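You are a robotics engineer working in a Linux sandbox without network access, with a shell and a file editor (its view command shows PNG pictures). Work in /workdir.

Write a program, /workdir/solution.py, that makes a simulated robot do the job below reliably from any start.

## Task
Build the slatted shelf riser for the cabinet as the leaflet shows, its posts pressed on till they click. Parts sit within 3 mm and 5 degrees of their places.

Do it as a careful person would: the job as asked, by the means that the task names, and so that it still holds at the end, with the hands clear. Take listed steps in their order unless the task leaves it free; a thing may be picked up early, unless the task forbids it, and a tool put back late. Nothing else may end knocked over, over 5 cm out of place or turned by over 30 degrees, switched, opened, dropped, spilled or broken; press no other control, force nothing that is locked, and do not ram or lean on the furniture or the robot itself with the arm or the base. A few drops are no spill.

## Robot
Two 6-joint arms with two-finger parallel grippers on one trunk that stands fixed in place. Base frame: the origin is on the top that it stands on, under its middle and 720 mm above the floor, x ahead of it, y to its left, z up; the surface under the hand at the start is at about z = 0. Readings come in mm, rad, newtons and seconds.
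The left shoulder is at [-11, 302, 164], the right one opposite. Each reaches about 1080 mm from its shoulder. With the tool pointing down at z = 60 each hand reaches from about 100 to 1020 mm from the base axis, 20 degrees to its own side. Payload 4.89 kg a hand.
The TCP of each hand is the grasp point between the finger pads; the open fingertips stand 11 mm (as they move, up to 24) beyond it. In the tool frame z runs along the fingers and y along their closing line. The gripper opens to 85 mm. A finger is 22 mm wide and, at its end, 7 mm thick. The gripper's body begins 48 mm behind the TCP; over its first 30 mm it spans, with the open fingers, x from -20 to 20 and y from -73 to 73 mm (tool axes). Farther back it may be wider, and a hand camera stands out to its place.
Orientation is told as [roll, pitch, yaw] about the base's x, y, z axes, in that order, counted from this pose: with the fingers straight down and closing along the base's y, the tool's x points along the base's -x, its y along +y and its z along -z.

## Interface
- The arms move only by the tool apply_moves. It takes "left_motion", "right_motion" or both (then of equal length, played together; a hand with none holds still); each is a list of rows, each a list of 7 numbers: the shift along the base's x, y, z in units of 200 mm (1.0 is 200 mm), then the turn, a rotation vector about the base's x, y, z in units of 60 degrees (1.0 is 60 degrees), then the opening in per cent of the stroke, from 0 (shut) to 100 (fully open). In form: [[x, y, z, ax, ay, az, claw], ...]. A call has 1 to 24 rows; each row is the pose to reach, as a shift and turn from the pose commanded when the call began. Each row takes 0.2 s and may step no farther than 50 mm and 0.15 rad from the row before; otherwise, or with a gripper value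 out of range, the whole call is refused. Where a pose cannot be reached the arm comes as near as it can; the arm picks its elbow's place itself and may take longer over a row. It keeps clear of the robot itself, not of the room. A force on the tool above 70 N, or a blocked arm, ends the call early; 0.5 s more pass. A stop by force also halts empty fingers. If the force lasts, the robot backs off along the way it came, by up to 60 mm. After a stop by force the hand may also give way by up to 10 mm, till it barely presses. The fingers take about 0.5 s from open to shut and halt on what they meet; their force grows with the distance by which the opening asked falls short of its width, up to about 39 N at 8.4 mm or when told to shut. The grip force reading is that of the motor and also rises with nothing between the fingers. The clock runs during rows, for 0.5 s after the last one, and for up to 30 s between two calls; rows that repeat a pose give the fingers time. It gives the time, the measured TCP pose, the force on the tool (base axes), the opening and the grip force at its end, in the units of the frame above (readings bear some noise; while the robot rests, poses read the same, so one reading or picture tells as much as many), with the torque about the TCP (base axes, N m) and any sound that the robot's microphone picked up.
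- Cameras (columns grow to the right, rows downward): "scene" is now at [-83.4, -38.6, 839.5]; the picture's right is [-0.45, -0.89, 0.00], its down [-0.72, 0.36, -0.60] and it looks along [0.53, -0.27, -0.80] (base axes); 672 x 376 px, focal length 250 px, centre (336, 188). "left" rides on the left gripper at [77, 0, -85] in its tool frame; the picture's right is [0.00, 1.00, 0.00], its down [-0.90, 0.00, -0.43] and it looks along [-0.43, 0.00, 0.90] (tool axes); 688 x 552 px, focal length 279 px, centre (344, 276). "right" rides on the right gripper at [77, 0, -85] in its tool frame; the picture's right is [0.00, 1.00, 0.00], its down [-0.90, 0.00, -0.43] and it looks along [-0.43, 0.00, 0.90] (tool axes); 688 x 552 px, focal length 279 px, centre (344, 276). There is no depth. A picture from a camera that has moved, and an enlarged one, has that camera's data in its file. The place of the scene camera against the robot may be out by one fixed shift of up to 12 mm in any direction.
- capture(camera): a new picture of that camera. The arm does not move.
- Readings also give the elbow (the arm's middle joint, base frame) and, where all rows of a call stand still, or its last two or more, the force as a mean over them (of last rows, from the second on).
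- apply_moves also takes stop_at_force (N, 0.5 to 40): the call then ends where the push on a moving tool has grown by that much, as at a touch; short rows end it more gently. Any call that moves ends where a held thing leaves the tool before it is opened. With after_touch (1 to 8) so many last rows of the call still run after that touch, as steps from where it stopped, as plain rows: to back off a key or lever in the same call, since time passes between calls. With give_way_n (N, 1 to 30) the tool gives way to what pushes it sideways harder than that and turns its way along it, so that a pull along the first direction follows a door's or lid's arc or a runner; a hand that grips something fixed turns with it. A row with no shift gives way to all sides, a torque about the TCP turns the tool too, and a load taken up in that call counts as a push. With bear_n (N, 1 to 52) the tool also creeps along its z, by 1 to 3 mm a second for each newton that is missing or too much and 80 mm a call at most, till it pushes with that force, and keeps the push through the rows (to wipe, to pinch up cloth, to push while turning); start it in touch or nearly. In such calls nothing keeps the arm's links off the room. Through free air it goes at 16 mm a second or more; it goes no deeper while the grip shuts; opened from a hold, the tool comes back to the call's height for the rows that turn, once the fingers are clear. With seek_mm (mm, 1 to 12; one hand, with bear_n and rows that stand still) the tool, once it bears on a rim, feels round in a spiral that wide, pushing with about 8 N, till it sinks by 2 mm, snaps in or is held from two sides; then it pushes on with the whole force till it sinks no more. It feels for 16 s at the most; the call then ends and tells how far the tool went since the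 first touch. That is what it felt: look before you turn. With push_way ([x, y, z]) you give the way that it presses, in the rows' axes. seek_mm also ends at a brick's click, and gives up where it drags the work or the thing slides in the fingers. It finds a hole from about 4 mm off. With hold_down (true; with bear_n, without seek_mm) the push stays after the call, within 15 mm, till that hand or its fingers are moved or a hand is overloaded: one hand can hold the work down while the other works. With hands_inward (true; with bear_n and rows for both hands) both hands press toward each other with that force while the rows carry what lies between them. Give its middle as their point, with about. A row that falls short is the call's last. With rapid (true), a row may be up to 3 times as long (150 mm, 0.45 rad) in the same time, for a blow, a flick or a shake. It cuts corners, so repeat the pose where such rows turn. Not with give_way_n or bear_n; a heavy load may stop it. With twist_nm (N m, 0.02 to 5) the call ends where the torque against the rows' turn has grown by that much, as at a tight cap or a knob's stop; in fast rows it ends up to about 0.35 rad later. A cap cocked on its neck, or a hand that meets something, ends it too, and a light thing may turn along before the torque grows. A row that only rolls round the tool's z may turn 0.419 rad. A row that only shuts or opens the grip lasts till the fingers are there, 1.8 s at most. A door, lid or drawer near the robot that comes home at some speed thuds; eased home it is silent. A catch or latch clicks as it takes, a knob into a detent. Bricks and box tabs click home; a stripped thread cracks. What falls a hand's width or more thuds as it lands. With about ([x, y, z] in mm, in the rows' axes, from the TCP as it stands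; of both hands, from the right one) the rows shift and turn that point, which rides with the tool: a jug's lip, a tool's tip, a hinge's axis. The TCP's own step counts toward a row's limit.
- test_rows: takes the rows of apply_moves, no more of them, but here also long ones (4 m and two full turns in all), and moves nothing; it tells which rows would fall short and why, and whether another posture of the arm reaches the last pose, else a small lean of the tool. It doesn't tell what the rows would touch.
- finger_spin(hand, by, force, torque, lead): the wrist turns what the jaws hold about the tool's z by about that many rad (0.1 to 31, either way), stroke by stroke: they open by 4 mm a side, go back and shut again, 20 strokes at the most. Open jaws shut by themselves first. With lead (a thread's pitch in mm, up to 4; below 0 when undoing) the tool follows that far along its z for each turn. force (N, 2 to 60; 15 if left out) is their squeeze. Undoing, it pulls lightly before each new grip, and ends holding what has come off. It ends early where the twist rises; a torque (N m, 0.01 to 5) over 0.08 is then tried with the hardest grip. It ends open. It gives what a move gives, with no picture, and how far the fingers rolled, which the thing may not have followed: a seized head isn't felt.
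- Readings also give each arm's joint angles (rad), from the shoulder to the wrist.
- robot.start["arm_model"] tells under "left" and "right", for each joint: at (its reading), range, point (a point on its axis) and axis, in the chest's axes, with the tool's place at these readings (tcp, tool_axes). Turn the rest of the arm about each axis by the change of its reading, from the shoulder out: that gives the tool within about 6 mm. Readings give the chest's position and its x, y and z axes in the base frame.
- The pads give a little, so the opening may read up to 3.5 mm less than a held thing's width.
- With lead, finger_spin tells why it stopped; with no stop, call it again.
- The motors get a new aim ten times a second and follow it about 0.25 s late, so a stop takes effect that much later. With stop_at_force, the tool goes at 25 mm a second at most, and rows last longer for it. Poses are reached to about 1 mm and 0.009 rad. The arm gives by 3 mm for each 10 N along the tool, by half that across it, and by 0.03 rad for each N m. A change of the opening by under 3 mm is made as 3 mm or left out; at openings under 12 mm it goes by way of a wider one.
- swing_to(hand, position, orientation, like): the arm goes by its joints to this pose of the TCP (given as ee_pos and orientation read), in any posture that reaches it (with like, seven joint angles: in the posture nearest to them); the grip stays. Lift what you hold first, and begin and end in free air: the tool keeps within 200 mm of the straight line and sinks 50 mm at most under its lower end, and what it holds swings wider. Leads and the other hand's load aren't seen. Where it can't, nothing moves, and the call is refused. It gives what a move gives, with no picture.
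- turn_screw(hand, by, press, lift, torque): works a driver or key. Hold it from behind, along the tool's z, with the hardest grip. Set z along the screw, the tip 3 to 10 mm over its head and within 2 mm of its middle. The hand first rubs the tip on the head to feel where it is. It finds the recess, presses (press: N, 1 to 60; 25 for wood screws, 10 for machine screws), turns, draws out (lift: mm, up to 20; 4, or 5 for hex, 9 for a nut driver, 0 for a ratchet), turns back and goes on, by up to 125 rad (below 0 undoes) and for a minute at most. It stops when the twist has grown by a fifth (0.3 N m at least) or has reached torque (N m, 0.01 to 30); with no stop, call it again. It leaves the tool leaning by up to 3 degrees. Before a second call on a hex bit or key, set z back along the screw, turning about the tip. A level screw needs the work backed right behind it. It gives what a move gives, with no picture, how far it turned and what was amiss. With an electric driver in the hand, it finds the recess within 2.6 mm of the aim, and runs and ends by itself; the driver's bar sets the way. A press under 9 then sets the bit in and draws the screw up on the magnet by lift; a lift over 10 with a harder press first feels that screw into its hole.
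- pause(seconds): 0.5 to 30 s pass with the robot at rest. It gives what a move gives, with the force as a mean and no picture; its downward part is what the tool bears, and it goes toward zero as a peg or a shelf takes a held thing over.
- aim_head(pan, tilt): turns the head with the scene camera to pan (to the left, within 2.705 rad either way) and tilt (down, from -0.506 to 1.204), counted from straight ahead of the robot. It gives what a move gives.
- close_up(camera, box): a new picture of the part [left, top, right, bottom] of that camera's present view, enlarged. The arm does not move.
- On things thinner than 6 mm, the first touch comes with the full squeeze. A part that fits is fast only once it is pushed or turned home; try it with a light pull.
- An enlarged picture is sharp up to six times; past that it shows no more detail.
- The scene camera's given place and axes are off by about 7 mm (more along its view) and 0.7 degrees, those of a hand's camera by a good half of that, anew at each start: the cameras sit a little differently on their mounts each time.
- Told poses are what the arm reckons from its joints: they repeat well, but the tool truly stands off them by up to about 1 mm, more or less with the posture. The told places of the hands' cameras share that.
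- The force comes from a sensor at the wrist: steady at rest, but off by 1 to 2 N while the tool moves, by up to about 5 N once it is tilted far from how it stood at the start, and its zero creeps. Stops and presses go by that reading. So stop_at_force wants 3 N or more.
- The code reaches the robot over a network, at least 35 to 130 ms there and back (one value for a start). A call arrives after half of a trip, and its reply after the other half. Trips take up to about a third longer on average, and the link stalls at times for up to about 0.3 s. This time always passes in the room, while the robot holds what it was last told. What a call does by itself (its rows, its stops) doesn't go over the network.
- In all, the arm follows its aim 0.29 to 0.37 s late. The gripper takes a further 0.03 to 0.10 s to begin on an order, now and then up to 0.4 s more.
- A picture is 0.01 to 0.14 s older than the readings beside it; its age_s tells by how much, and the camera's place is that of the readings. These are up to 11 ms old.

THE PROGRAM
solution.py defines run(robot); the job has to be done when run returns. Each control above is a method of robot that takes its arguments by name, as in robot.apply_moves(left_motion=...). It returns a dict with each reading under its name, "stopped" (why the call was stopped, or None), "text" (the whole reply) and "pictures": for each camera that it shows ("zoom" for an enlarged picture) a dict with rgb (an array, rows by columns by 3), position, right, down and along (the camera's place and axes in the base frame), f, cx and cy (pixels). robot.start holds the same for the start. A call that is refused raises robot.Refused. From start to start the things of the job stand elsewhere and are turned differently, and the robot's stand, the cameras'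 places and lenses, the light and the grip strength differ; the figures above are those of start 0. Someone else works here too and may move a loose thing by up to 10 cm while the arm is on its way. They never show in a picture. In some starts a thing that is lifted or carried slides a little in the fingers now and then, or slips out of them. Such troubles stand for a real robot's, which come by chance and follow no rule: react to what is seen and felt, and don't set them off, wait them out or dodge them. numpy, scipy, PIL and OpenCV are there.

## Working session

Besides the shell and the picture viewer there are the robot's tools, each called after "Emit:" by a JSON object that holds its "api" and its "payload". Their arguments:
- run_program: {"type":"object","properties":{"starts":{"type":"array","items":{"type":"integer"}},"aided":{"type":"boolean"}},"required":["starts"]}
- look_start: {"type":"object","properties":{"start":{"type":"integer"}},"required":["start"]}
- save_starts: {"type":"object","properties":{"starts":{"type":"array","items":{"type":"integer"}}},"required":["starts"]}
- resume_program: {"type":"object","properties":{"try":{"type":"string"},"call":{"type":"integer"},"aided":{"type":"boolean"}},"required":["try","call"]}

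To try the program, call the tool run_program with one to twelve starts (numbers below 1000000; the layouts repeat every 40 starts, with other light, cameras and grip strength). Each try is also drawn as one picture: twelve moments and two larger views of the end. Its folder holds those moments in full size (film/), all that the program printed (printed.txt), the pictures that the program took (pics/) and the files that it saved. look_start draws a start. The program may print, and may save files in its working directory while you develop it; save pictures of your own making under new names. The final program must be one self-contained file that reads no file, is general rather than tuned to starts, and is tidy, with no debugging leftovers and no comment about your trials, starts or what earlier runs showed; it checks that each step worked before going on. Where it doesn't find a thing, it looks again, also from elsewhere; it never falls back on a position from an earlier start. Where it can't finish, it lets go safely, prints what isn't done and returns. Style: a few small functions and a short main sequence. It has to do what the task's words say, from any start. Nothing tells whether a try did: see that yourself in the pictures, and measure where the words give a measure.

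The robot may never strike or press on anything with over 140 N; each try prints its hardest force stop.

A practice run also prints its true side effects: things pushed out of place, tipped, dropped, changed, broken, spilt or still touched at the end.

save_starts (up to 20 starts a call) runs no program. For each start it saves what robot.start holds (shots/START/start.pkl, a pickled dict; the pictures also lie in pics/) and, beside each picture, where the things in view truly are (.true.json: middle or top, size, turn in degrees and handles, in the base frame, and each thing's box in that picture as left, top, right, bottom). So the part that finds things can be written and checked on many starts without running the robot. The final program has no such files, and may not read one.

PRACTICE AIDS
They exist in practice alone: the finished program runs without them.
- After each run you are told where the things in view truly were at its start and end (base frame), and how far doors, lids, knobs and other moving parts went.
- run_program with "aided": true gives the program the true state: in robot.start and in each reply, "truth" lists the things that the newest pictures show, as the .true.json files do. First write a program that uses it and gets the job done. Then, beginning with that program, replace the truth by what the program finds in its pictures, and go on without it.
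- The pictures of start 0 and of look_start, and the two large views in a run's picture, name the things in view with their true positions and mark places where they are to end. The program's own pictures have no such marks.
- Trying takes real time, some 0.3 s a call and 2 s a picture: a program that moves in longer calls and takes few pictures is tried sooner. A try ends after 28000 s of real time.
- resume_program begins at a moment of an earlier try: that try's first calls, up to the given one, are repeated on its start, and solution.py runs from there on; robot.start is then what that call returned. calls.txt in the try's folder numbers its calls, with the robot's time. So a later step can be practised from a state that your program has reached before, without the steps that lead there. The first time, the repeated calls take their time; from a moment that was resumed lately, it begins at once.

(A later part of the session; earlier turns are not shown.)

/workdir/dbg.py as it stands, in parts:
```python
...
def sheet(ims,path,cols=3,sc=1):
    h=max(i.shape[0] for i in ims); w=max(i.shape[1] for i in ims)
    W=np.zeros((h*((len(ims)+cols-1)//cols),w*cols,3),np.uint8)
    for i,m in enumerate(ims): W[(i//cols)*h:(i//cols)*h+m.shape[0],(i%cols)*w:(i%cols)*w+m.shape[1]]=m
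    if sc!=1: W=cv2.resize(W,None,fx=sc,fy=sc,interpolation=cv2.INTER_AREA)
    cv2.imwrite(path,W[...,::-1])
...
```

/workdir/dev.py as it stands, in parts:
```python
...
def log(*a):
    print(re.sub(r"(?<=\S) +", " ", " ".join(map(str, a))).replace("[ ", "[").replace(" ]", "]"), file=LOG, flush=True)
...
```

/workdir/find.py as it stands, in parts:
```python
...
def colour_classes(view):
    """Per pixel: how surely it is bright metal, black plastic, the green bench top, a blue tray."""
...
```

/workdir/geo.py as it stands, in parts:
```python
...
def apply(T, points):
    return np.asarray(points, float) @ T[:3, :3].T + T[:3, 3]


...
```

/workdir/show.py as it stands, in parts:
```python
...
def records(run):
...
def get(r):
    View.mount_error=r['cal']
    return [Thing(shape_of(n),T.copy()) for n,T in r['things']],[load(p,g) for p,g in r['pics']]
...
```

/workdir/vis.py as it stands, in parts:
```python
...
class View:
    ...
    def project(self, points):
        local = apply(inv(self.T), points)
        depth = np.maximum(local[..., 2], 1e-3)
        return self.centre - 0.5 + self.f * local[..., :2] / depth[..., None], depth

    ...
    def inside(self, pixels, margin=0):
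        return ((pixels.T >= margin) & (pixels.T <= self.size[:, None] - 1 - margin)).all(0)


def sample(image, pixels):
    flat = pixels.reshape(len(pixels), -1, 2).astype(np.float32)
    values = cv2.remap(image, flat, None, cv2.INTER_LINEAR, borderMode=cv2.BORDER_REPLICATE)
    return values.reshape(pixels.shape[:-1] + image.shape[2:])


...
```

Emit:
{"api": "run_program", "payload": {"starts": [24,25,27,30,31,32,33,35]}}

```text
start 24: the program ran to its end; ended at 334 s after 218 calls; force stops 0; side effects: none; picture: runs/021_start24/film.png
truly, at the start (base frame, mm): riser frame middle [339.0, -507.0, 19.0], turned -88.0 degrees; side rail middle [243.0, -814.0, 27.0], turned 80.0 degrees; side rail middle [301.0, -920.0, 25.0], turned 110.0 degrees; slat middle [333.0, -137.0, 19.0], turned -1.0 degrees; slat middle [332.0, -184.0, 19.0], turned -1.0 degrees; slat middle [332.0, -231.0, 19.0], turned -1.0 degrees; slat middle [331.0, -278.0, 19.0], turned -1.0 degrees; slat middle [331.0, -325.0, 19.0], turned -1.0 degrees; corner post middle [289.0, -692.0, 54.0], turned -91.0 degrees; corner post middle [288.0, -752.0, 54.0], turned -91.0 degrees; corner post middle [389.0, -694.0, 54.0], turned -91.0 degrees; corner post middle [388.0, -754.0, 54.0], turned -91.0 degrees; leaflet middle [616.0, -507.0, 133.0], turned -93.0 degrees; parts tray middle [332.0, -231.0, 7.0], turned -91.0 degrees; parts tray middle [338.0, -783.0, 11.0], turned -91.0 degrees; yellow t-shirt middle [182.0, 100.0, 22.0], its own corners (two of the hem, then the upper outer ends) [[131.0, 77.0, 3.0], [186.0, 106.0, 2.0], [214.0, 38.0, 1.0], [138.0, 215.0, 1.0]], the middle of its top edge [227.0, 135.0, 2.0], 22% lying open
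truly, at the end (base frame, mm): riser frame middle [382.0, -508.0, 19.0], turned -88.0 degrees; side rail middle [243.0, -814.0, 27.0], turned 80.0 degrees; side rail middle [300.0, -920.0, 25.0], turned 110.0 degrees; slat middle [333.0, -137.0, 19.0], turned -1.0 degrees; slat middle [332.0, -184.0, 19.0], turned -1.0 degrees; slat middle [332.0, -231.0, 19.0], turned -1.0 degrees; slat middle [331.0, -278.0, 19.0], turned -1.0 degrees; slat middle [331.0, -325.0, 19.0], turned -1.0 degrees; corner post middle [292.0, -401.0, 67.0], turned 92.0 degrees; corner post middle [472.0, -615.0, 67.0], turned -88.0 degrees; corner post middle [301.0, -622.0, 67.0], turned 2.0 degrees; corner post middle [463.0, -394.0, 67.0], turned -88.0 degrees; leaflet middle [616.0, -507.0, 133.0], turned -93.0 degrees; parts tray middle [338.0, -783.0, 11.0], turned -91.0 degrees; parts tray middle [332.0, -231.0, 7.0], turned -91.0 degrees
truly, parts that move: spice box left side turns from 90 (shut) to 0 (open) degrees: -0 at the start, -0 to -0 on the way, -0 at the end; spice box left front ear turns from 90 (shut) to 0 (open) degrees: -0 at the start, -0 to -0 on the way, -0 at the end; spice box left lid wing turns from 90 (shut) to 0 (open) degrees: 0 at the start, 0 to 0 on the way, 0 at the end
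Looking again: dropped on purpose.
The riser is built.

start 25: the program ran to its end; ended at 917 s after 486 calls; force stops 0; side effects: none; picture: runs/021_start25/film.png
truly, at the start (base frame, mm): riser frame middle [340.0, -550.0, 19.0], turned -90.0 degrees; side rail middle [328.0, -865.0, 29.0], turned -89.0 degrees; side rail middle [308.0, -953.0, 25.0], turned 130.0 degrees; slat middle [336.0, -177.0, 19.0], turned -3.0 degrees; slat middle [334.0, -224.0, 19.0], turned -3.0 degrees; slat middle [331.0, -271.0, 19.0], turned -3.0 degrees; slat middle [329.0, -317.0, 19.0], turned -3.0 degrees; slat middle [327.0, -364.0, 19.0], turned -3.0 degrees; corner post middle [277.0, -740.0, 54.0], turned -89.0 degrees; corner post middle [278.0, -800.0, 54.0], turned -89.0 degrees; corner post middle [377.0, -739.0, 54.0], turned -89.0 degrees; corner post middle [378.0, -799.0, 54.0], turned -89.0 degrees; parts tray middle [328.0, -830.0, 11.0], turned -89.0 degrees; yellow t-shirt middle [182.0, 50.0, 22.0], its own corners (two of the hem, then the upper outer ends) [[131.0, 27.0, 3.0], [186.0, 56.0, 2.0], [214.0, -12.0, 1.0], [138.0, 165.0, 1.0]], the middle of its top edge [227.0, 85.0, 2.0], 22% lying open; parts tray middle [331.0, -271.0, 7.0], turned -93.0 degrees
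truly, at the end (base frame, mm): riser frame middle [378.0, -552.0, 19.0], turned -89.0 degrees; side rail middle [328.0, -865.0, 29.0], turned -89.0 degrees; side rail middle [308.0, -953.0, 25.0], turned 130.0 degrees; slat middle [336.0, -177.0, 19.0], turned -3.0 degrees; slat middle [334.0, -224.0, 19.0], turned -3.0 degrees; slat middle [331.0, -271.0, 19.0], turned -3.0 degrees; slat middle [329.0, -317.0, 19.0], turned -3.0 degrees; slat middle [327.0, -364.0, 19.0], turned -3.0 degrees; corner post middle [383.0, -557.0, 37.0], turned 157.0 degrees; corner post middle [465.0, -661.0, 67.0], turned -89.0 degrees; corner post middle [461.0, -440.0, 67.0], turned -89.0 degrees; corner post middle [384.0, -504.0, 23.0], turned -33.0 degrees; parts tray middle [328.0, -830.0, 11.0], turned -89.0 degrees
truly, parts that move: spice box front wall turns from 90 (shut) to 0 (open) degrees: -0 at the start, -0 to -0 on the way, -0 at the end; spice box inner wall turns from 90 (shut) to 0 (open) degrees: 0 at the start, 0 to 0 on the way, 0 at the end; spice box back wall turns from 90 (shut) to 0 (open) degrees: -0 at the start, -0 to -0 on the way, -0 at the end
Looking again: dropped on purpose.
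Looking again: the post slipped out.
Looking again: the post slipped out.
Looking again: there is no post that the hand can take.
Looking again: there is no post that the hand can take.
Looking again: there is no post that the hand can take.
Looking again: there is no post that the hand can take.
Looking again: there is no post that the hand can take.
Not finished: the posts could not all be put on. Still to put on: post, post, rail, rail, slat, slat, slat, slat, slat.

start 27: the program ran to its end; ended at 1465 s after 675 calls; force stops 0; side effects: none; picture: runs/021_start27/film.png
truly, at the start (base frame, mm): riser frame middle [293.0, -449.0, 19.0], turned 96.0 degrees; side rail middle [196.0, -890.0, 22.0], turned -77.0 degrees; side rail middle [336.0, -709.0, 26.0], turned 2.0 degrees; slat middle [211.0, -64.0, 19.0], turned 6.0 degrees; slat middle [217.0, -111.0, 19.0], turned 6.0 degrees; slat middle [222.0, -158.0, 19.0], turned 6.0 degrees; slat middle [227.0, -204.0, 19.0], turned 6.0 degrees; slat middle [232.0, -251.0, 19.0], turned 6.0 degrees; corner post middle [191.0, -637.0, 54.0], turned -89.0 degrees; corner post middle [192.0, -697.0, 54.0], turned -89.0 degrees; corner post middle [291.0, -635.0, 54.0], turned -89.0 degrees; corner post middle [292.0, -695.0, 54.0], turned -89.0 degrees; parts tray middle [242.0, -726.0, 11.0], turned -89.0 degrees; parts tray middle [222.0, -158.0, 7.0], turned -84.0 degrees
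truly, at the end (base frame, mm): riser frame middle [334.0, -468.0, 19.0], turned 90.0 degrees; side rail middle [196.0, -890.0, 22.0], turned -77.0 degrees; side rail middle [337.0, -709.0, 26.0], turned 2.0 degrees; slat middle [211.0, -64.0, 19.0], turned 6.0 degrees; slat middle [217.0, -111.0, 19.0], turned 6.0 degrees; slat middle [222.0, -158.0, 19.0], turned 6.0 degrees; slat middle [227.0, -204.0, 19.0], turned 6.0 degrees; slat middle [232.0, -251.0, 19.0], turned 6.0 degrees; corner post middle [419.0, -579.0, 67.0], turned -90.0 degrees; corner post middle [420.0, -358.0, 67.0], turned -90.0 degrees; corner post middle [311.0, -700.0, 17.0], turned -175.0 degrees; corner post middle [248.0, -578.0, 67.0], turned 0.0 degrees; parts tray middle [243.0, -726.0, 11.0], turned -89.0 degrees; leaflet middle [535.0, -478.0, 133.0], turned -90.0 degrees
Looking again: dropped on purpose.
Looking again: there is no post that the hand can take.
Looking again: there is no post that the hand can take.
Looking again: there is no post that the hand can take.
Looking again: there is no post that the hand can take.
Looking again: there is no post that the hand can take.
Looking again: there is no post that the hand can take.
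Looking again: there is no post that the hand can take.
Not finished: the posts could not all be put on. Still to put on: post, rail, rail, slat, slat, slat, slat, slat.

start 30: the program ran to its end; ended at 359 s after 236 calls; force stops 0; side effects: none; picture: runs/021_start30/film.png
truly, at the start (base frame, mm): riser frame middle [333.0, -438.0, 19.0], turned -89.0 degrees; side rail middle [407.0, -769.0, 27.0], turned 97.0 degrees; side rail middle [227.0, -822.0, 26.0], turned 84.0 degrees; slat middle [340.0, -76.0, 19.0], turned 0.0 degrees; slat middle [340.0, -123.0, 19.0], turned 0.0 degrees; slat middle [340.0, -170.0, 19.0], turned 0.0 degrees; slat middle [340.0, -217.0, 19.0], turned 0.0 degrees; slat middle [340.0, -264.0, 19.0], turned 0.0 degrees; corner post middle [281.0, -631.0, 54.0], turned -91.0 degrees; corner post middle [279.0, -691.0, 54.0], turned -91.0 degrees; corner post middle [381.0, -633.0, 54.0], turned -91.0 degrees; corner post middle [379.0, -693.0, 54.0], turned -91.0 degrees; leaflet middle [611.0, -453.0, 133.0], turned -92.0 degrees; parts tray middle [328.0, -722.0, 11.0], turned -91.0 degrees; parts tray middle [340.0, -170.0, 7.0], turned -90.0 degrees
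truly, at the end (base frame, mm): riser frame middle [391.0, -451.0, 19.0], turned -88.0 degrees; side rail middle [408.0, -771.0, 27.0], turned 99.0 degrees; side rail middle [227.0, -822.0, 26.0], turned 84.0 degrees; slat middle [340.0, -76.0, 19.0], turned 0.0 degrees; slat middle [340.0, -123.0, 19.0], turned 0.0 degrees; slat middle [340.0, -170.0, 19.0], turned 0.0 degrees; slat middle [340.0, -217.0, 19.0], turned 0.0 degrees; slat middle [340.0, -264.0, 19.0], turned 0.0 degrees; corner post middle [481.0, -558.0, 67.0], turned -88.0 degrees; corner post middle [472.0, -337.0, 67.0], turned -88.0 degrees; corner post middle [301.0, -344.0, 67.0], turned -178.0 degrees; corner post middle [310.0, -565.0, 67.0], turned 92.0 degrees; leaflet middle [611.0, -453.0, 133.0], turned -92.0 degrees; parts tray middle [328.0, -722.0, 11.0], turned -91.0 degrees; parts tray middle [340.0, -170.0, 7.0], turned -90.0 degrees; yellow t-shirt middle [182.0, 150.0, 22.0], its own corners (two of the hem, then the upper outer ends) [[131.0, 127.0, 3.0], [186.0, 156.0, 2.0], [214.0, 88.0, 1.0], [138.0, 265.0, 1.0]], the middle of its top edge [227.0, 185.0, 2.0], 22% lying open
Looking again: dropped on purpose.
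Looking again: the post is no longer where it was.
The riser is built.

start 31: the program ran to its end; ended at 284 s after 184 calls; force stops 0; side effects: none; picture: runs/021_start31/film.png
truly, at the start (base frame, mm): riser frame middle [334.0, -454.0, 19.0], turned -85.0 degrees; side rail middle [331.0, -882.0, 22.0], turned 91.0 degrees; side rail middle [289.0, -837.0, 29.0], turned 93.0 degrees; slat middle [341.0, -62.0, 19.0], turned -4.0 degrees; slat middle [338.0, -108.0, 19.0], turned -4.0 degrees; slat middle [335.0, -155.0, 19.0], turned -4.0 degrees; slat middle [332.0, -202.0, 19.0], turned -4.0 degrees; slat middle [329.0, -249.0, 19.0], turned -4.0 degrees; corner post middle [290.0, -640.0, 54.0], turned -90.0 degrees; corner post middle [290.0, -700.0, 54.0], turned -90.0 degrees; corner post middle [390.0, -640.0, 54.0], turned -90.0 degrees; corner post middle [390.0, -700.0, 54.0], turned -90.0 degrees; parts tray middle [335.0, -155.0, 7.0], turned -94.0 degrees; parts tray middle [340.0, -730.0, 11.0], turned -90.0 degrees; yellow t-shirt middle [182.0, 150.0, 22.0], its own corners (two of the hem, then the upper outer ends) [[131.0, 127.0, 3.0], [186.0, 156.0, 2.0], [214.0, 88.0, 1.0], [138.0, 265.0, 1.0]], the middle of its top edge [227.0, 185.0, 2.0], 22% lying open
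truly, at the end (base frame, mm): riser frame middle [388.0, -463.0, 19.0], turned -84.0 degrees; side rail middle [331.0, -882.0, 22.0], turned 91.0 degrees; side rail middle [289.0, -837.0, 29.0], turned 93.0 degrees; slat middle [341.0, -62.0, 19.0], turned -4.0 degrees; slat middle [338.0, -108.0, 19.0], turned -4.0 degrees; slat middle [335.0, -155.0, 19.0], turned -4.0 degrees; slat middle [332.0, -202.0, 19.0], turned -4.0 degrees; slat middle [329.0, -249.0, 19.0], turned -4.0 degrees; corner post middle [484.0, -565.0, 67.0], turned -85.0 degrees; corner post middle [292.0, -361.0, 67.0], turned 5.0 degrees; corner post middle [462.0, -345.0, 67.0], turned -84.0 degrees; corner post middle [313.0, -581.0, 67.0], turned -85.0 degrees; leaflet middle [629.0, -466.0, 133.0], turned -91.0 degrees; parts tray middle [340.0, -730.0, 11.0], turned -90.0 degrees; yellow t-shirt middle [182.0, 150.0, 22.0], its own corners (two of the hem, then the upper outer ends) [[131.0, 127.0, 3.0], [186.0, 156.0, 2.0], [214.0, 88.0, 1.0], [138.0, 265.0, 1.0]], the middle of its top edge [227.0, 185.0, 2.0], 22% lying open; parts tray middle [335.0, -155.0, 7.0], turned -94.0 degrees
Looking again: dropped on purpose.
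The riser is built.

start 32: the program ran to its end; ended at 992 s after 570 calls; force stops 0; side effects: none; picture: runs/021_start32/film.png
truly, at the start (base frame, mm): riser frame middle [336.0, -455.0, 19.0], turned -90.0 degrees; side rail middle [408.0, -783.0, 26.0], turned -75.0 degrees; side rail middle [340.0, -894.0, 24.0], turned -60.0 degrees; slat middle [322.0, -85.0, 19.0], turned 1.0 degrees; slat middle [322.0, -132.0, 19.0], turned 1.0 degrees; slat middle [323.0, -179.0, 19.0], turned 1.0 degrees; slat middle [323.0, -226.0, 19.0], turned 1.0 degrees; slat middle [324.0, -273.0, 19.0], turned 1.0 degrees; corner post middle [262.0, -645.0, 54.0], turned -89.0 degrees; corner post middle [263.0, -705.0, 54.0], turned -89.0 degrees; corner post middle [362.0, -643.0, 54.0], turned -89.0 degrees; corner post middle [363.0, -703.0, 54.0], turned -89.0 degrees; parts tray middle [323.0, -179.0, 7.0], turned -89.0 degrees; parts tray middle [313.0, -734.0, 11.0], turned -89.0 degrees; yellow t-shirt middle [182.0, 150.0, 22.0], its own corners (two of the hem, then the upper outer ends) [[131.0, 127.0, 3.0], [186.0, 156.0, 2.0], [214.0, 88.0, 1.0], [138.0, 265.0, 1.0]], the middle of its top edge [227.0, 185.0, 2.0], 22% lying open
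truly, at the end (base frame, mm): riser frame middle [390.0, -460.0, 19.0], turned -89.0 degrees; side rail middle [408.0, -783.0, 26.0], turned -75.0 degrees; side rail middle [340.0, -894.0, 24.0], turned -60.0 degrees; slat middle [322.0, -85.0, 19.0], turned 1.0 degrees; slat middle [322.0, -132.0, 19.0], turned 1.0 degrees; slat middle [323.0, -179.0, 19.0], turned 1.0 degrees; slat middle [323.0, -226.0, 19.0], turned 1.0 degrees; slat middle [324.0, -273.0, 19.0], turned 1.0 degrees; corner post middle [477.0, -570.0, 67.0], turned -89.0 degrees; corner post middle [474.0, -349.0, 67.0], turned -89.0 degrees; corner post middle [390.0, -459.0, 63.0], turned 90.0 degrees; corner post middle [306.0, -572.0, 67.0], turned -90.0 degrees; yellow t-shirt middle [182.0, 150.0, 22.0], its own corners (two of the hem, then the upper outer ends) [[131.0, 127.0, 3.0], [186.0, 156.0, 2.0], [214.0, 88.0, 1.0], [138.0, 265.0, 1.0]], the middle of its top edge [227.0, 185.0, 2.0], 22% lying open
Looking again: dropped on purpose.
Looking again: there is no post that the hand can take.
Looking again: there is no post that the hand can take.
Looking again: there is no post that the hand can take.
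Looking again: there is no place to look from.
Looking again: there is no post that the hand can take.
Looking again: there is no post that the hand can take.
Looking again: there is no post that the hand can take.
Not finished: the posts could not all be put on. Still to put on: post, rail, rail, slat, slat, slat, slat, slat.

start 33: the program ran to its end; ended at 260 s after 171 calls; force stops 0; side effects: none; picture: runs/021_start33/film.png
truly, at the start (base frame, mm): riser frame middle [392.0, -441.0, 19.0], turned 93.0 degrees; side rail middle [337.0, -768.0, 29.0], turned -88.0 degrees; side rail middle [381.0, -868.0, 24.0], turned 70.0 degrees; slat middle [325.0, -72.0, 19.0], turned 1.0 degrees; slat middle [326.0, -119.0, 19.0], turned 1.0 degrees; slat middle [327.0, -166.0, 19.0], turned 1.0 degrees; slat middle [328.0, -213.0, 19.0], turned 1.0 degrees; slat middle [329.0, -260.0, 19.0], turned 1.0 degrees; corner post middle [283.0, -644.0, 54.0], turned -88.0 degrees; corner post middle [285.0, -704.0, 54.0], turned -88.0 degrees; corner post middle [383.0, -641.0, 54.0], turned -88.0 degrees; corner post middle [385.0, -701.0, 54.0], turned -88.0 degrees; parts tray middle [336.0, -733.0, 11.0], turned -88.0 degrees; parts tray middle [327.0, -166.0, 7.0], turned -89.0 degrees; yellow t-shirt middle [182.0, 150.0, 22.0], its own corners (two of the hem, then the upper outer ends) [[131.0, 127.0, 3.0], [186.0, 156.0, 2.0], [214.0, 88.0, 1.0], [138.0, 265.0, 1.0]], the middle of its top edge [227.0, 185.0, 2.0], 22% lying open
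truly, at the end (base frame, mm): riser frame middle [392.0, -440.0, 19.0], turned 92.0 degrees; side rail middle [337.0, -768.0, 29.0], turned -88.0 degrees; side rail middle [381.0, -868.0, 24.0], turned 70.0 degrees; slat middle [325.0, -72.0, 19.0], turned 1.0 degrees; slat middle [326.0, -119.0, 19.0], turned 1.0 degrees; slat middle [327.0, -166.0, 19.0], turned 1.0 degrees; slat middle [328.0, -213.0, 19.0], turned 1.0 degrees; slat middle [329.0, -260.0, 19.0], turned 1.0 degrees; corner post middle [483.0, -547.0, 67.0], turned -88.0 degrees; corner post middle [473.0, -326.0, 67.0], turned -88.0 degrees; corner post middle [312.0, -555.0, 67.0], turned -88.0 degrees; corner post middle [302.0, -334.0, 67.0], turned 2.0 degrees; leaflet middle [616.0, -423.0, 133.0], turned -92.0 degrees; parts tray middle [336.0, -733.0, 11.0], turned -88.0 degrees; parts tray middle [327.0, -166.0, 7.0], turned -89.0 degrees; yellow t-shirt middle [182.0, 150.0, 22.0], its own corners (two of the hem, then the upper outer ends) [[131.0, 127.0, 3.0], [186.0, 156.0, 2.0], [214.0, 88.0, 1.0], [138.0, 265.0, 1.0]], the middle of its top edge [227.0, 185.0, 2.0], 22% lying open
Looking again: dropped on purpose.
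The riser is built.

start 35: the program ran to its end; ended at 282 s after 186 calls; force stops 0; side effects: none; picture: runs/021_start35/film.png
truly, at the start (base frame, mm): riser frame middle [340.0, -450.0, 19.0], turned -90.0 degrees; side rail middle [334.0, -763.0, 29.0], turned -86.0 degrees; side rail middle [429.0, -822.0, 27.0], turned -95.0 degrees; slat middle [319.0, -71.0, 19.0], turned 0.0 degrees; slat middle [319.0, -118.0, 19.0], turned 0.0 degrees; slat middle [319.0, -165.0, 19.0], turned 0.0 degrees; slat middle [319.0, -212.0, 19.0], turned 0.0 degrees; slat middle [319.0, -259.0, 19.0], turned 0.0 degrees; corner post middle [275.0, -642.0, 54.0], turned -86.0 degrees; corner post middle [280.0, -701.0, 54.0], turned -86.0 degrees; corner post middle [375.0, -635.0, 54.0], turned -86.0 degrees; corner post middle [379.0, -694.0, 54.0], turned -86.0 degrees; leaflet middle [620.0, -416.0, 133.0], turned -90.0 degrees; parts tray middle [319.0, -165.0, 7.0], turned -90.0 degrees; parts tray middle [332.0, -728.0, 11.0], turned -86.0 degrees; yellow t-shirt middle [182.0, 150.0, 22.0], its own corners (two of the hem, then the upper outer ends) [[131.0, 127.0, 3.0], [186.0, 156.0, 2.0], [214.0, 88.0, 1.0], [138.0, 265.0, 1.0]], the middle of its top edge [227.0, 185.0, 2.0], 22% lying open
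truly, at the end (base frame, mm): riser frame middle [390.0, -456.0, 19.0], turned -89.0 degrees; side rail middle [334.0, -763.0, 29.0], turned -86.0 degrees; side rail middle [429.0, -822.0, 27.0], turned -95.0 degrees; slat middle [319.0, -71.0, 19.0], turned 0.0 degrees; slat middle [319.0, -118.0, 19.0], turned 0.0 degrees; slat middle [319.0, -165.0, 19.0], turned 0.0 degrees; slat middle [319.0, -212.0, 19.0], turned 0.0 degrees; slat middle [319.0, -259.0, 19.0], turned 0.0 degrees; corner post middle [477.0, -565.0, 67.0], turned -90.0 degrees; corner post middle [475.0, -344.0, 67.0], turned -90.0 degrees; corner post middle [306.0, -567.0, 67.0], turned -89.0 degrees; corner post middle [304.0, -346.0, 67.0], turned -89.0 degrees; leaflet middle [620.0, -416.0, 133.0], turned -90.0 degrees; parts tray middle [332.0, -728.0, 11.0], turned -86.0 degrees; parts tray middle [319.0, -165.0, 7.0], turned -90.0 degrees; yellow t-shirt middle [182.0, 150.0, 22.0], its own corners (two of the hem, then the upper outer ends) [[131.0, 127.0, 3.0], [186.0, 156.0, 2.0], [214.0, 88.0, 1.0], [138.0, 265.0, 1.0]], the middle of its top edge [227.0, 185.0, 2.0], 22% lying open
Looking again: dropped on purpose.
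The riser is built.
```

```bash
cd /workdir; for s in 25 32; do echo "#### $s"; grep -v "^  [rl] " runs/021_start$s/log.txt | awk '/DROP/{c=200} c&&c--' | sed -E 's/(slat|rail)\[[^ ]*//g; s/  +/ /g' | grep -v -E "^(fixed|slide|frame |lined|check|lowered|pressed)" | cut -c1-190 | uniq | head -42; done
```

```text
#### 25
DROP post [285.31 -747.32 109.67 -0. -5.21 -0.52]
FAILED dropped on purpose
loose post[377,-739,53,1,0,0](0.62,0.6) post[278,-800,53,90,0,0](0.83,0.5) post[327,-796,13,61,-88,83](0.76,0.0) post[438,-801,18,-15,84,-14](0.83,0.0)
===== post [464.9 -661.11 66.29]
loose post[278,-800,53,91,0,0](0.84,1.0)
plan post 3 10 grip [0. 0. 40. -90. 0. 0.] 34 pick [278. -800. 93. 1. 0. 0.] put [465. -661. 106. 1. 0. -0.] [-47. 452. 348. -0. -0. 48.] z 66.0
take 0.96 [(47, 48), (30, 30)] [0.15 -0.37 0. -0.08 -0.05 -0.17]
in hand 0.71 [(54, 66), (25, 35)] [0. -0.05 0.4 0.09 0.28 -0.] 0 2.0
===== post [461.89 -439.79 66.02]
plan post 3 11 grip [0. 0. 40. 0. 0. 0.] 34 pick [377. -739. 93. 1. 0. 0.] put [462. -440. 106. 1. 0. -0.] [-22. 379. 348. 0. -0. 23.] z 66.0
take 0.92 [(45, 48), (29, 30)] [0.69 0.04 0.01 -0.1 -0.03 -0.33]
in hand 0.84 [(56, 66), (35, 35)] [-0.03 -0.15 0.11 0.02 -0.06 -0.01] 0 2.0
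===== post [294.11 -663.53 66.28]
loose post[438,-802,18,-53,80,-51](0.92,0.2)
plan post 3 11 grip [-23. 0. 38. -0. -60. 0.] 34 pick [474. -800. 45. -6. 24. -8.] put [358. -563. 100. 30. -60. 0.] [-94. 239. 221. 44. 46. 144.] z 62.0
take 0.96 [(48, 48), (20, 20)] [0.05 0.16 0.13 -0.02 -0.03 0.03]
FAILED the post slipped out
loose post[328,-796,13,73,-89,70](0.75,0.0) post[442,-804,18,-7,83,-8](0.83,-0.0)
===== post [294.14 -663.91 66.3]
loose post[442,-803,18,46,81,45](0.86,0.2)
plan post 3 11 grip [-18. 0. 0. -0. -60. 0.] 34 pick [441. -805. 36. 4. 24. 7.] put [362. -561. 63. 30. -60. 0.] [-93. 239. 184. 43. 47. 143.] z 62.0
take 0.96 [(48, 48), (20, 20)] [0.01 -0.22 0.13 0.32 -0.05 -0.06]
in hand 0.88 [(28, 30), (5, 5)] [0.05 -0.29 0.04 -0.1 0.02 0.24] 0 2.0
loose post[377,-553,62,30,0,0](0.65,1.0)
plan post 3 10 grip [0. 0. 40. 0. 0. 0.] 34 pick [377. -553. 102. 30. 0. -0.] put [294. -664. 106. 1. 0. -0.] [-69. 311. 348. -0. -0. 70.] z 66.0
take 0.71 [(34, 48), (30, 30)] [0.37 0.38 0. 0.28 0.02 0.11]
FAILED the post slipped out
loose post[328,-796,12,76,-89,68](0.74,0.0)
===== post [294.16 -663.83 65.96]
loose post[329,-794,13,-130,-78,-86](0.74,-0.0)
plan post 3 11 grip [23. -0. 19. 0. -75. 180.] 26 pick [341. -809. 35. -39. -15. 12.] put [378. -533. 44. 90. -15. -0.] [-51. 338. 278. 12. 9. 142.] z 21.0
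take 0.58 [(46, 48), (20, 35)] [-0.05 0.37 0.83 0.26 -0.06 -0.12]
in hand 0.65 [(20, 31), (30, 35)] [-0.1 -0.23 -0.17 -0.02 -0.57 0.] 0 2.0
loose 
FAILED there is no post that the hand can take
loose 
===== post [293.94 -663.88 66.43]
loose 
FAILED there is no post that the hand can take
loose 
===== post [294.05 -663.85 66.16]
loose 
#### 32
DROP post [357.65 -647. 112.52 0.8 -2.46 1.78]
FAILED dropped on purpose
loose post[363,-703,53,1,0,0](0.73,0.7) post[322,-697,13,119,-89,-73](0.82,0.1)
===== post [306.12 -571.14 66.26]
loose post[363,-703,53,1,0,0](0.8,1.0)
plan post 3 9 grip [0. 0. 40. 0. 0. 0.] 34 pick [363. -703. 93. 1. -0. 0.] put [306. -571. 106. 1. 0. -0.] [-59. 256. 348. -0. -0. 60.] z 66.0
take 0.97 [(48, 48), (30, 30)] [0. 0.02 -0.01 0.01 -0.03 -0.05]
in hand 0.97 [(64, 64), (35, 35)] [-0.12 0.02 0.06 0.05 0.19 0.01] 0 2.0
===== post [303.47 -350.13 66.17]
loose post[323,-698,14,137,-79,-91](0.84,0.5)
plan post 3 16 grip [18. 0. 35. 180. -60. 0.] 34 pick [296. -721. 31. -128. 29. 13.] put [390. -442. 98. -90. -60. 0.] [9. 356. 219. 15. -59. -108.] z 62.0
take 0.91 [(48, 48), (19, 20)] [-0.1 -0.12 0.13 0.01 0.04 -0.02]
loose post[298,-700,13,-70,88,-105](0.76,0.1)
plan post 3 11 grip [-18. 0. 35. -0. -60. 0.] 34 pick [327. -679. 30. 34. 31. -3.] put [390. -477. 98. 90. -60. 0.] [-57. 403. 219. 56. 28. 162.] z 62.0
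take 0.83 [(48, 48), (17, 20)] [0. -0.03 -0.34 -0.43 -0.02 0.]
in hand 0.39 [(26, 32), (7, 20)] [1.49 0.13 0.37 -0.09 0.94 0.12] 0 4
in hand 0.52 [(31, 34), (10, 20)] [3.22 0.15 4.45 -0.06 2.63 0.09] 7 4
loose 
FAILED there is no post that the hand can take
loose 
===== post [303.03 -350.29 66.23]
loose 
FAILED there is no post that the hand can take
loose 
===== post [302.9 -350.19 66.01]
loose 
FAILED there is no post that the hand can take
loose 
===== post [303.18 -350.16 65.99]
loose 
loose post[-64,268,31,179,64,89](0.67,0.0)
FAILED there is no place to look from
loose 
===== post [303.09 -350.13 65.98]
loose 
FAILED there is no post that the hand can take
loose 
===== post [302.94 -350.34 66.15]
loose 
FAILED there is no post that the hand can take
loose 
===== post [303.11 -350.11 66.25]
```

```bash
cd /workdir; for s in 27; do echo "#### $s"; grep -v "^  [rl] t" runs/021_start$s/log.txt | awk '/DROP/{c=200} c&&c--' | sed -E 's/(slat|rail)\[[^ ]*//g; s/  +/ /g' | grep -v -E "^(fixed|slide|frame |lined|check|lowered|pressed)" | cut -c1-190 | uniq | head -24; done; grep -B5 -A1 "slipped" runs/021_start25/log.txt | cut -c1-260
```

```text
#### 27
DROP post [296.71 -641.54 113.14 90.88 3.9 1.09]
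FAILED dropped on purpose
loose post[263,-753,13,159,-88,-79](0.81,0.1) post[310,-699,17,6,-67,89](0.86,0.1)
===== post [247.43 -577.91 66.49]
loose post[310,-699,17,6,-67,89](0.95,0.5)
NO PLAN post [310.33 -699.06 16.77 5.86 -66.76 89.31]
loose post[264,-753,13,168,-82,-88](0.87,0.4)
 r no way [18. 0. 35. 180. -60. 0.] [-89. 484. 239. 28. 13. -6.] [-84. 260. 219. 55. 30. 160.]
 r no way [18. 0. 35. 180. -60. 0.] [-89. 484. 239. 28. 13. -6.] [5. 173. 219. -36. -52. -47.]
plan post 3 14 grip [18. 0. 35. 180. -60. 0.] 34 pick [255. -788. 31. -96. 29. 9.] put [333. -450. 98. -90. -60. 0.] [9. 298. 219. 15. -59. -108.] z 62.0
take 0.96 [(48, 48), (20, 20)] [-0.04 0.16 0.3 0.15 0.01 -0.01]
in hand 0.74 [(32, 32), (15, 20)] [0.33 0.09 0.47 0.06 0.42 -0.13] 0 2.0
in hand 0.94 [(31, 32), (20, 20)] [2.53 0.02 -1.03 0.05 -0.94 -0.08] 0 4
loose post[334,-466,62,90,0,0](0.48,1.0)
plan post 3 10 grip [0. 0. 40. -90. 0. 0.] 34 pick [334. -466. 102. 0. -0. 0.] put [247. -578. 107. -0. 0. -0.] [-73. 205. 349. -0. -0. 73.] z 66.0
take 0.75 [(36, 48), (29, 30)] [0.04 -0.06 -0.01 0.03 0.16 -0.8]
in hand 0.89 [(66, 66), (32, 35)] [-0.08 0.14 0.34 -0.12 -0.08 -0.01] 0 2.0
===== post [248.56 -356.66 66.16]
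loose post[310,-699,16,6,-67,90](0.93,0.5)
NO PLAN post [310.17 -699.05 16.31 5.59 -66.94 89.6]
loose post[310,-699,16,6,-67,89](0.87,0.2)
loose post[310,-699,16,6,-67,89](0.93,0.5)
NO PLAN post [310.37 -699. 16.14 5.87 -66.9 89.28]
loose post[310,-699,16,6,-67,89](0.82,0.1)
  r t=200.4/624 to [496.6 -794.4 94.4 -5.5 23.7 -8.1] e [0.1 -0. 0.5 0.1 0.3 -0.1] F [0. 1. 0.3] gap 34.4 
take 0.96 [(48, 48), (20, 20)] [0.05 0.16 0.13 -0.02 -0.03 0.03]
  r t=203.7/634 to [474.2 -799.8 44.6 -5.5 23.7 -8.1] e [0.5 0. 0.7 -0.3 0. -0.1] F [0.3 0.7 0.3] gap 34.4 {'stop_at_force': 6} 
  r t=205.3/643 to [474.7 -799.8 45.2 -5.8 23.7 -8.4] e [0.8 -0.3 1.2 -0. -0.1 0.] F [0.4 2.3 3.8] gap 19.6 
  r t=206.8/648 to [475.5 -800.1 66.4 -5.8 23.6 -8.4] e [-0.3 0.2 -1.1 0. 0.1 -0.] F [-0.9 1.2 -0.4] gap 0.0 {'stopped': 'stopped in row 4 (right hand): the held thing left the tool; the commanded pose is now the measured one'}
FAILED the post slipped out
  r t=208.4/652 to [475.2 -799.9 65.3 -5.8 23.7 -8.4] e [0. 0. 0. -0. -0. 0.] F [-0.6 1.6 -0.7] gap 10.1 
--
take 0.71 [(34, 48), (30, 30)] [0.37 0.38 0. 0.28 0.02 0.11]
  r t=278.7/862 to [376.9 -552.6 102. 29.9 0.1 -0.] e [0.3 -0.4 0.6 0.2 0. 0.3] F [-0.2 -0.2 0.3] gap 33.9 {'stop_at_force': 6} 
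  r t=280.2/869 to [377.2 -553. 102.5 30.2 -0. 0.1] e [0. 0. 0. 0. -0. -0.] F [0.2 -0.2 0.2] gap 18.8 
  r t=281.8/875 to [377.2 -553. 122.5 30.2 -0. 0.1] e [-0.2 0.2 -0.3 0. -0. -0.] F [-0.1 0.3 -0.2] gap 18.8 
  r t=284.0/884 to [294.2 -663.9 143.4 0.9 0. -0.] e [25.1 26.8 111.9 0.3 -0.1 7.9] F [0. 0.2 -0.1] gap 0.0 {'stopped': 'stopped in row 8 (right hand): the held thing left the tool; the commanded pose is now the measured one', 'heard': 'thud'}
FAILED the post slipped out
  r t=285.6/887 to [319.3 -637.1 255.3 8.8 -0.1 0.2] e [0. 0.1 -0.1 -0.1 0.1 -0.] F [0.1 0.4 -0.3] gap 10.1 
```

```bash
cd /workdir; grep -A9 "plan post 3 16" runs/021_start32/log.txt | cut -c1-250; python3 show.py 021_start32 | cut -c1-500;  python3 show.py 021_start25 | cut -c1-600
```

```text
plan post 3 16 grip [18. 0. 35. 180. -60. 0.] 34 pick [296. -721. 31. -128. 29. 13.] put [390. -442. 98. -90. -60. 0.] [9. 356. 219. 15. -59. -108.] z 62.0
  r t=228.2/741 to [270. -734.1 78. -127.6 29.5 13.1] e [0. 0.5 0.5 0.1 -0.3 0.] F [1. 0.4 -0.7] gap 34.3 
take 0.91 [(48, 48), (19, 20)] [-0.1 -0.12 0.13 0.01 0.04 -0.02]
  r t=231.6/751 to [296.1 -721. 31.3 -127.6 29.4 13.1] e [-1. -0.8 2.2 0.4 0.1 0.1] F [0.5 0.2 0.9] gap 34.3 {'stop_at_force': 6} {'stopped': 'touch'}
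  r t=233.1/758 to [295.1 -721.8 33.5 -127.7 29.7 12.8] e [-0.3 0. 0.5 0. -0. -0.1] F [-0.1 0.4 1.2] gap 19.2 
  r t=234.6/767 to [294.8 -721.8 54. -127.8 29.7 12.8] e [0.1 -0.1 -0.3 0. -0. 0.] F [0.9 0.4 -1.3] gap 19.2 
  r t=237.1/777 to [390.5 -438.9 134. -90. -60. 0.] e [-74.2 -212.9 111. 79.3 -21.1 -30.2] F [-0.4 0.3 -0.3] gap 0.0 {'stopped': 'stopped in row 9 (right hand): the held thing left the tool; the commanded pose is now the measured one', 'heard': 'thud
  r t=249.9/816 to [316.3 -651.8 40.9 -125. 20.8 -3.6] e [0.2 0.1 -0.2 0.2 0. 0.] F [0. 0. -0.7] gap 0.0 {'stop_at_force': 5} 
  r t=251.5/819 to [316.5 -651.7 40.6 -125. 20.9 -3.7] e [0. 0. -0.1 0. 0. -0.] F [-0.1 0. -0.7] gap 9.9 
  r t=254.6/828 to [308.2 -669.8 245. -125. 20.9 -3.7] e [0.6 0.1 0.6 -0.1 0.1 0.] F [0.1 0.1 -0.6] gap 9.9 
0:frame(005) 1:frame(019) 2:frame(005) 3:loose(005) 4:frame(050) 5:take(059) 6:hand(066) 7:near(066) 8:take(084) 9:hand(091) 10:near(091) 11:take(107) 12:frame(121) 13:loose(121) 14:loose(135) 15:take(142) 16:hand(149) 17:near(149) 18:loose(165) 19:take(175) 20:loose(190) 21:take(200) 22:hand(208) 23:hand(208) 24:loose(215) 25:frame(222) 26:loose(222) 27:frame(235) 28:loose(235) 29:frame(270) 30:loose(270) 31:frame(283) 32:loose(283) 33:frame(296) 34:loose(296) 35:frame(330) 36:loose(330) 37:fra
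0:frame(005) 1:frame(019) 2:frame(005) 3:loose(005) 4:frame(051) 5:take(059) 6:frame(074) 7:loose(074) 8:loose(088) 9:take(096) 10:hand(103) 11:near(103) 12:take(118) 13:hand(125) 14:near(125) 15:loose(139) 16:take(147) 17:frame(156) 18:loose(156) 19:loose(170) 20:take(177) 21:hand(185) 22:loose(193) 23:take(200) 24:frame(211) 25:loose(211) 26:loose(225) 27:take(233) 28:hand(241) 29:loose(248) 30:frame(255) 31:loose(255) 32:frame(268) 33:loose(268) 34:frame(302) 35:loose(302) 36:frame(315) 37:loose(315) 38:frame(328) 39:loose(328) 40:frame(361) 41:loose(361) 42:frame(374) 43:loose(374) 44:fram
```

```bash
cd /workdir; cat > t_cls.py <<'E'
from show import *
ims=[]
for run,i,k in (('021_start25',31,1),('021_start25',29,0),('021_start32',24,0)):
    R=records(run); th,vs=get(R[i]); v=vs[k]
    c=colour_classes(v); ims+= [np.clip(v.rgb,0,255).astype(np.uint8)[:330], (255*np.dstack([c[...,0],c[...,2]*0.6+c[...,0],c[...,3]+c[...,0]]).clip(0,1)).astype(np.uint8)[:330]]
sheet(ims,'/tmp/o.png',2)
import os
for run in sorted(os.listdir('runs')):
    if run[:3] not in ('016','018','019'): continue
    R=records(run); th,vs=get(R[1]); v=vs[1]; F=th[0].T
    def stat(P):
        px=v.project(apply(F,P))[0]; px=px[v.inside(px)]; c=sample(v.rgb,px); l=np.log(c+8); return np.percentile(l[:,1]-(l[:,0]+l[:,2])/2,[15,85]).round(3), int(np.median(c))
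    print(run[4:],'floor',*stat([(x,y,12.5) for x in range(-70,71,20) for y in range(-50,51,20)]),'bar',*stat([(x,y,16.5) for x in range(-70,71,20) for y in (-85,85)]))
E
python3 t_cls.py
```

```text
start40 floor [0.07 0.08] 191 bar [0.03 0.04] 176
start41 floor [0.09 0.1 ] 204 bar [0.05 0.06] 188
start43 floor [0.05 0.07] 207 bar [0.01 0.02] 202
start44 floor [0.05 0.07] 203 bar [0.01 0.02] 201
start56 floor [0.04 0.05] 195 bar [0.   0.01] 191
start69 floor [0.06 0.08] 198 bar [0.02 0.03] 188
start74 floor [0.06 0.07] 202 bar [0.01 0.03] 198
start79 floor [0.06 0.08] 197 bar [0.02 0.03] 192
start45 floor [0.07 0.09] 195 bar [0.03 0.04] 198
start46 floor [0.09 0.1 ] 176 bar [0.04 0.05] 161
start47 floor [0.09 0.1 ] 133 bar [0.03 0.04] 145
start48 floor [0.05 0.07] 180 bar [0.01 0.02] 172
start49 floor [0.04 0.05] 203 bar [-0.    0.01] 195
start50 floor [0.07 0.08] 206 bar [0.02 0.04] 199
start52 floor [0.06 0.07] 207 bar [0.02 0.04] 203
start53 floor [0.04 0.06] 191 bar [0.   0.01] 180
start57 floor [0.07 0.08] 168 bar [0.02 0.03] 172
start59 floor [0.05 0.07] 161 bar [0.01 0.03] 158
start60 floor [0.05 0.06] 195 bar [0.01 0.02] 188
start96 floor [0.07 0.07] 206 bar [0.01 0.03] 201
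start21 floor [0.07 0.09] 200 bar [0.03 0.04] 191
start23 floor [0.05 0.06] 191 bar [-0.    0.02] 186
start24 floor [0.07 0.08] 193 bar [0.02 0.04] 184
start25 floor [0.05 0.06] 220 bar [0.01 0.02] 211
start27 floor [0.06 0.07] 184 bar [0.01 0.03] 165
start30 floor [0.07 0.08] 166 bar [0.02 0.04] 165
```

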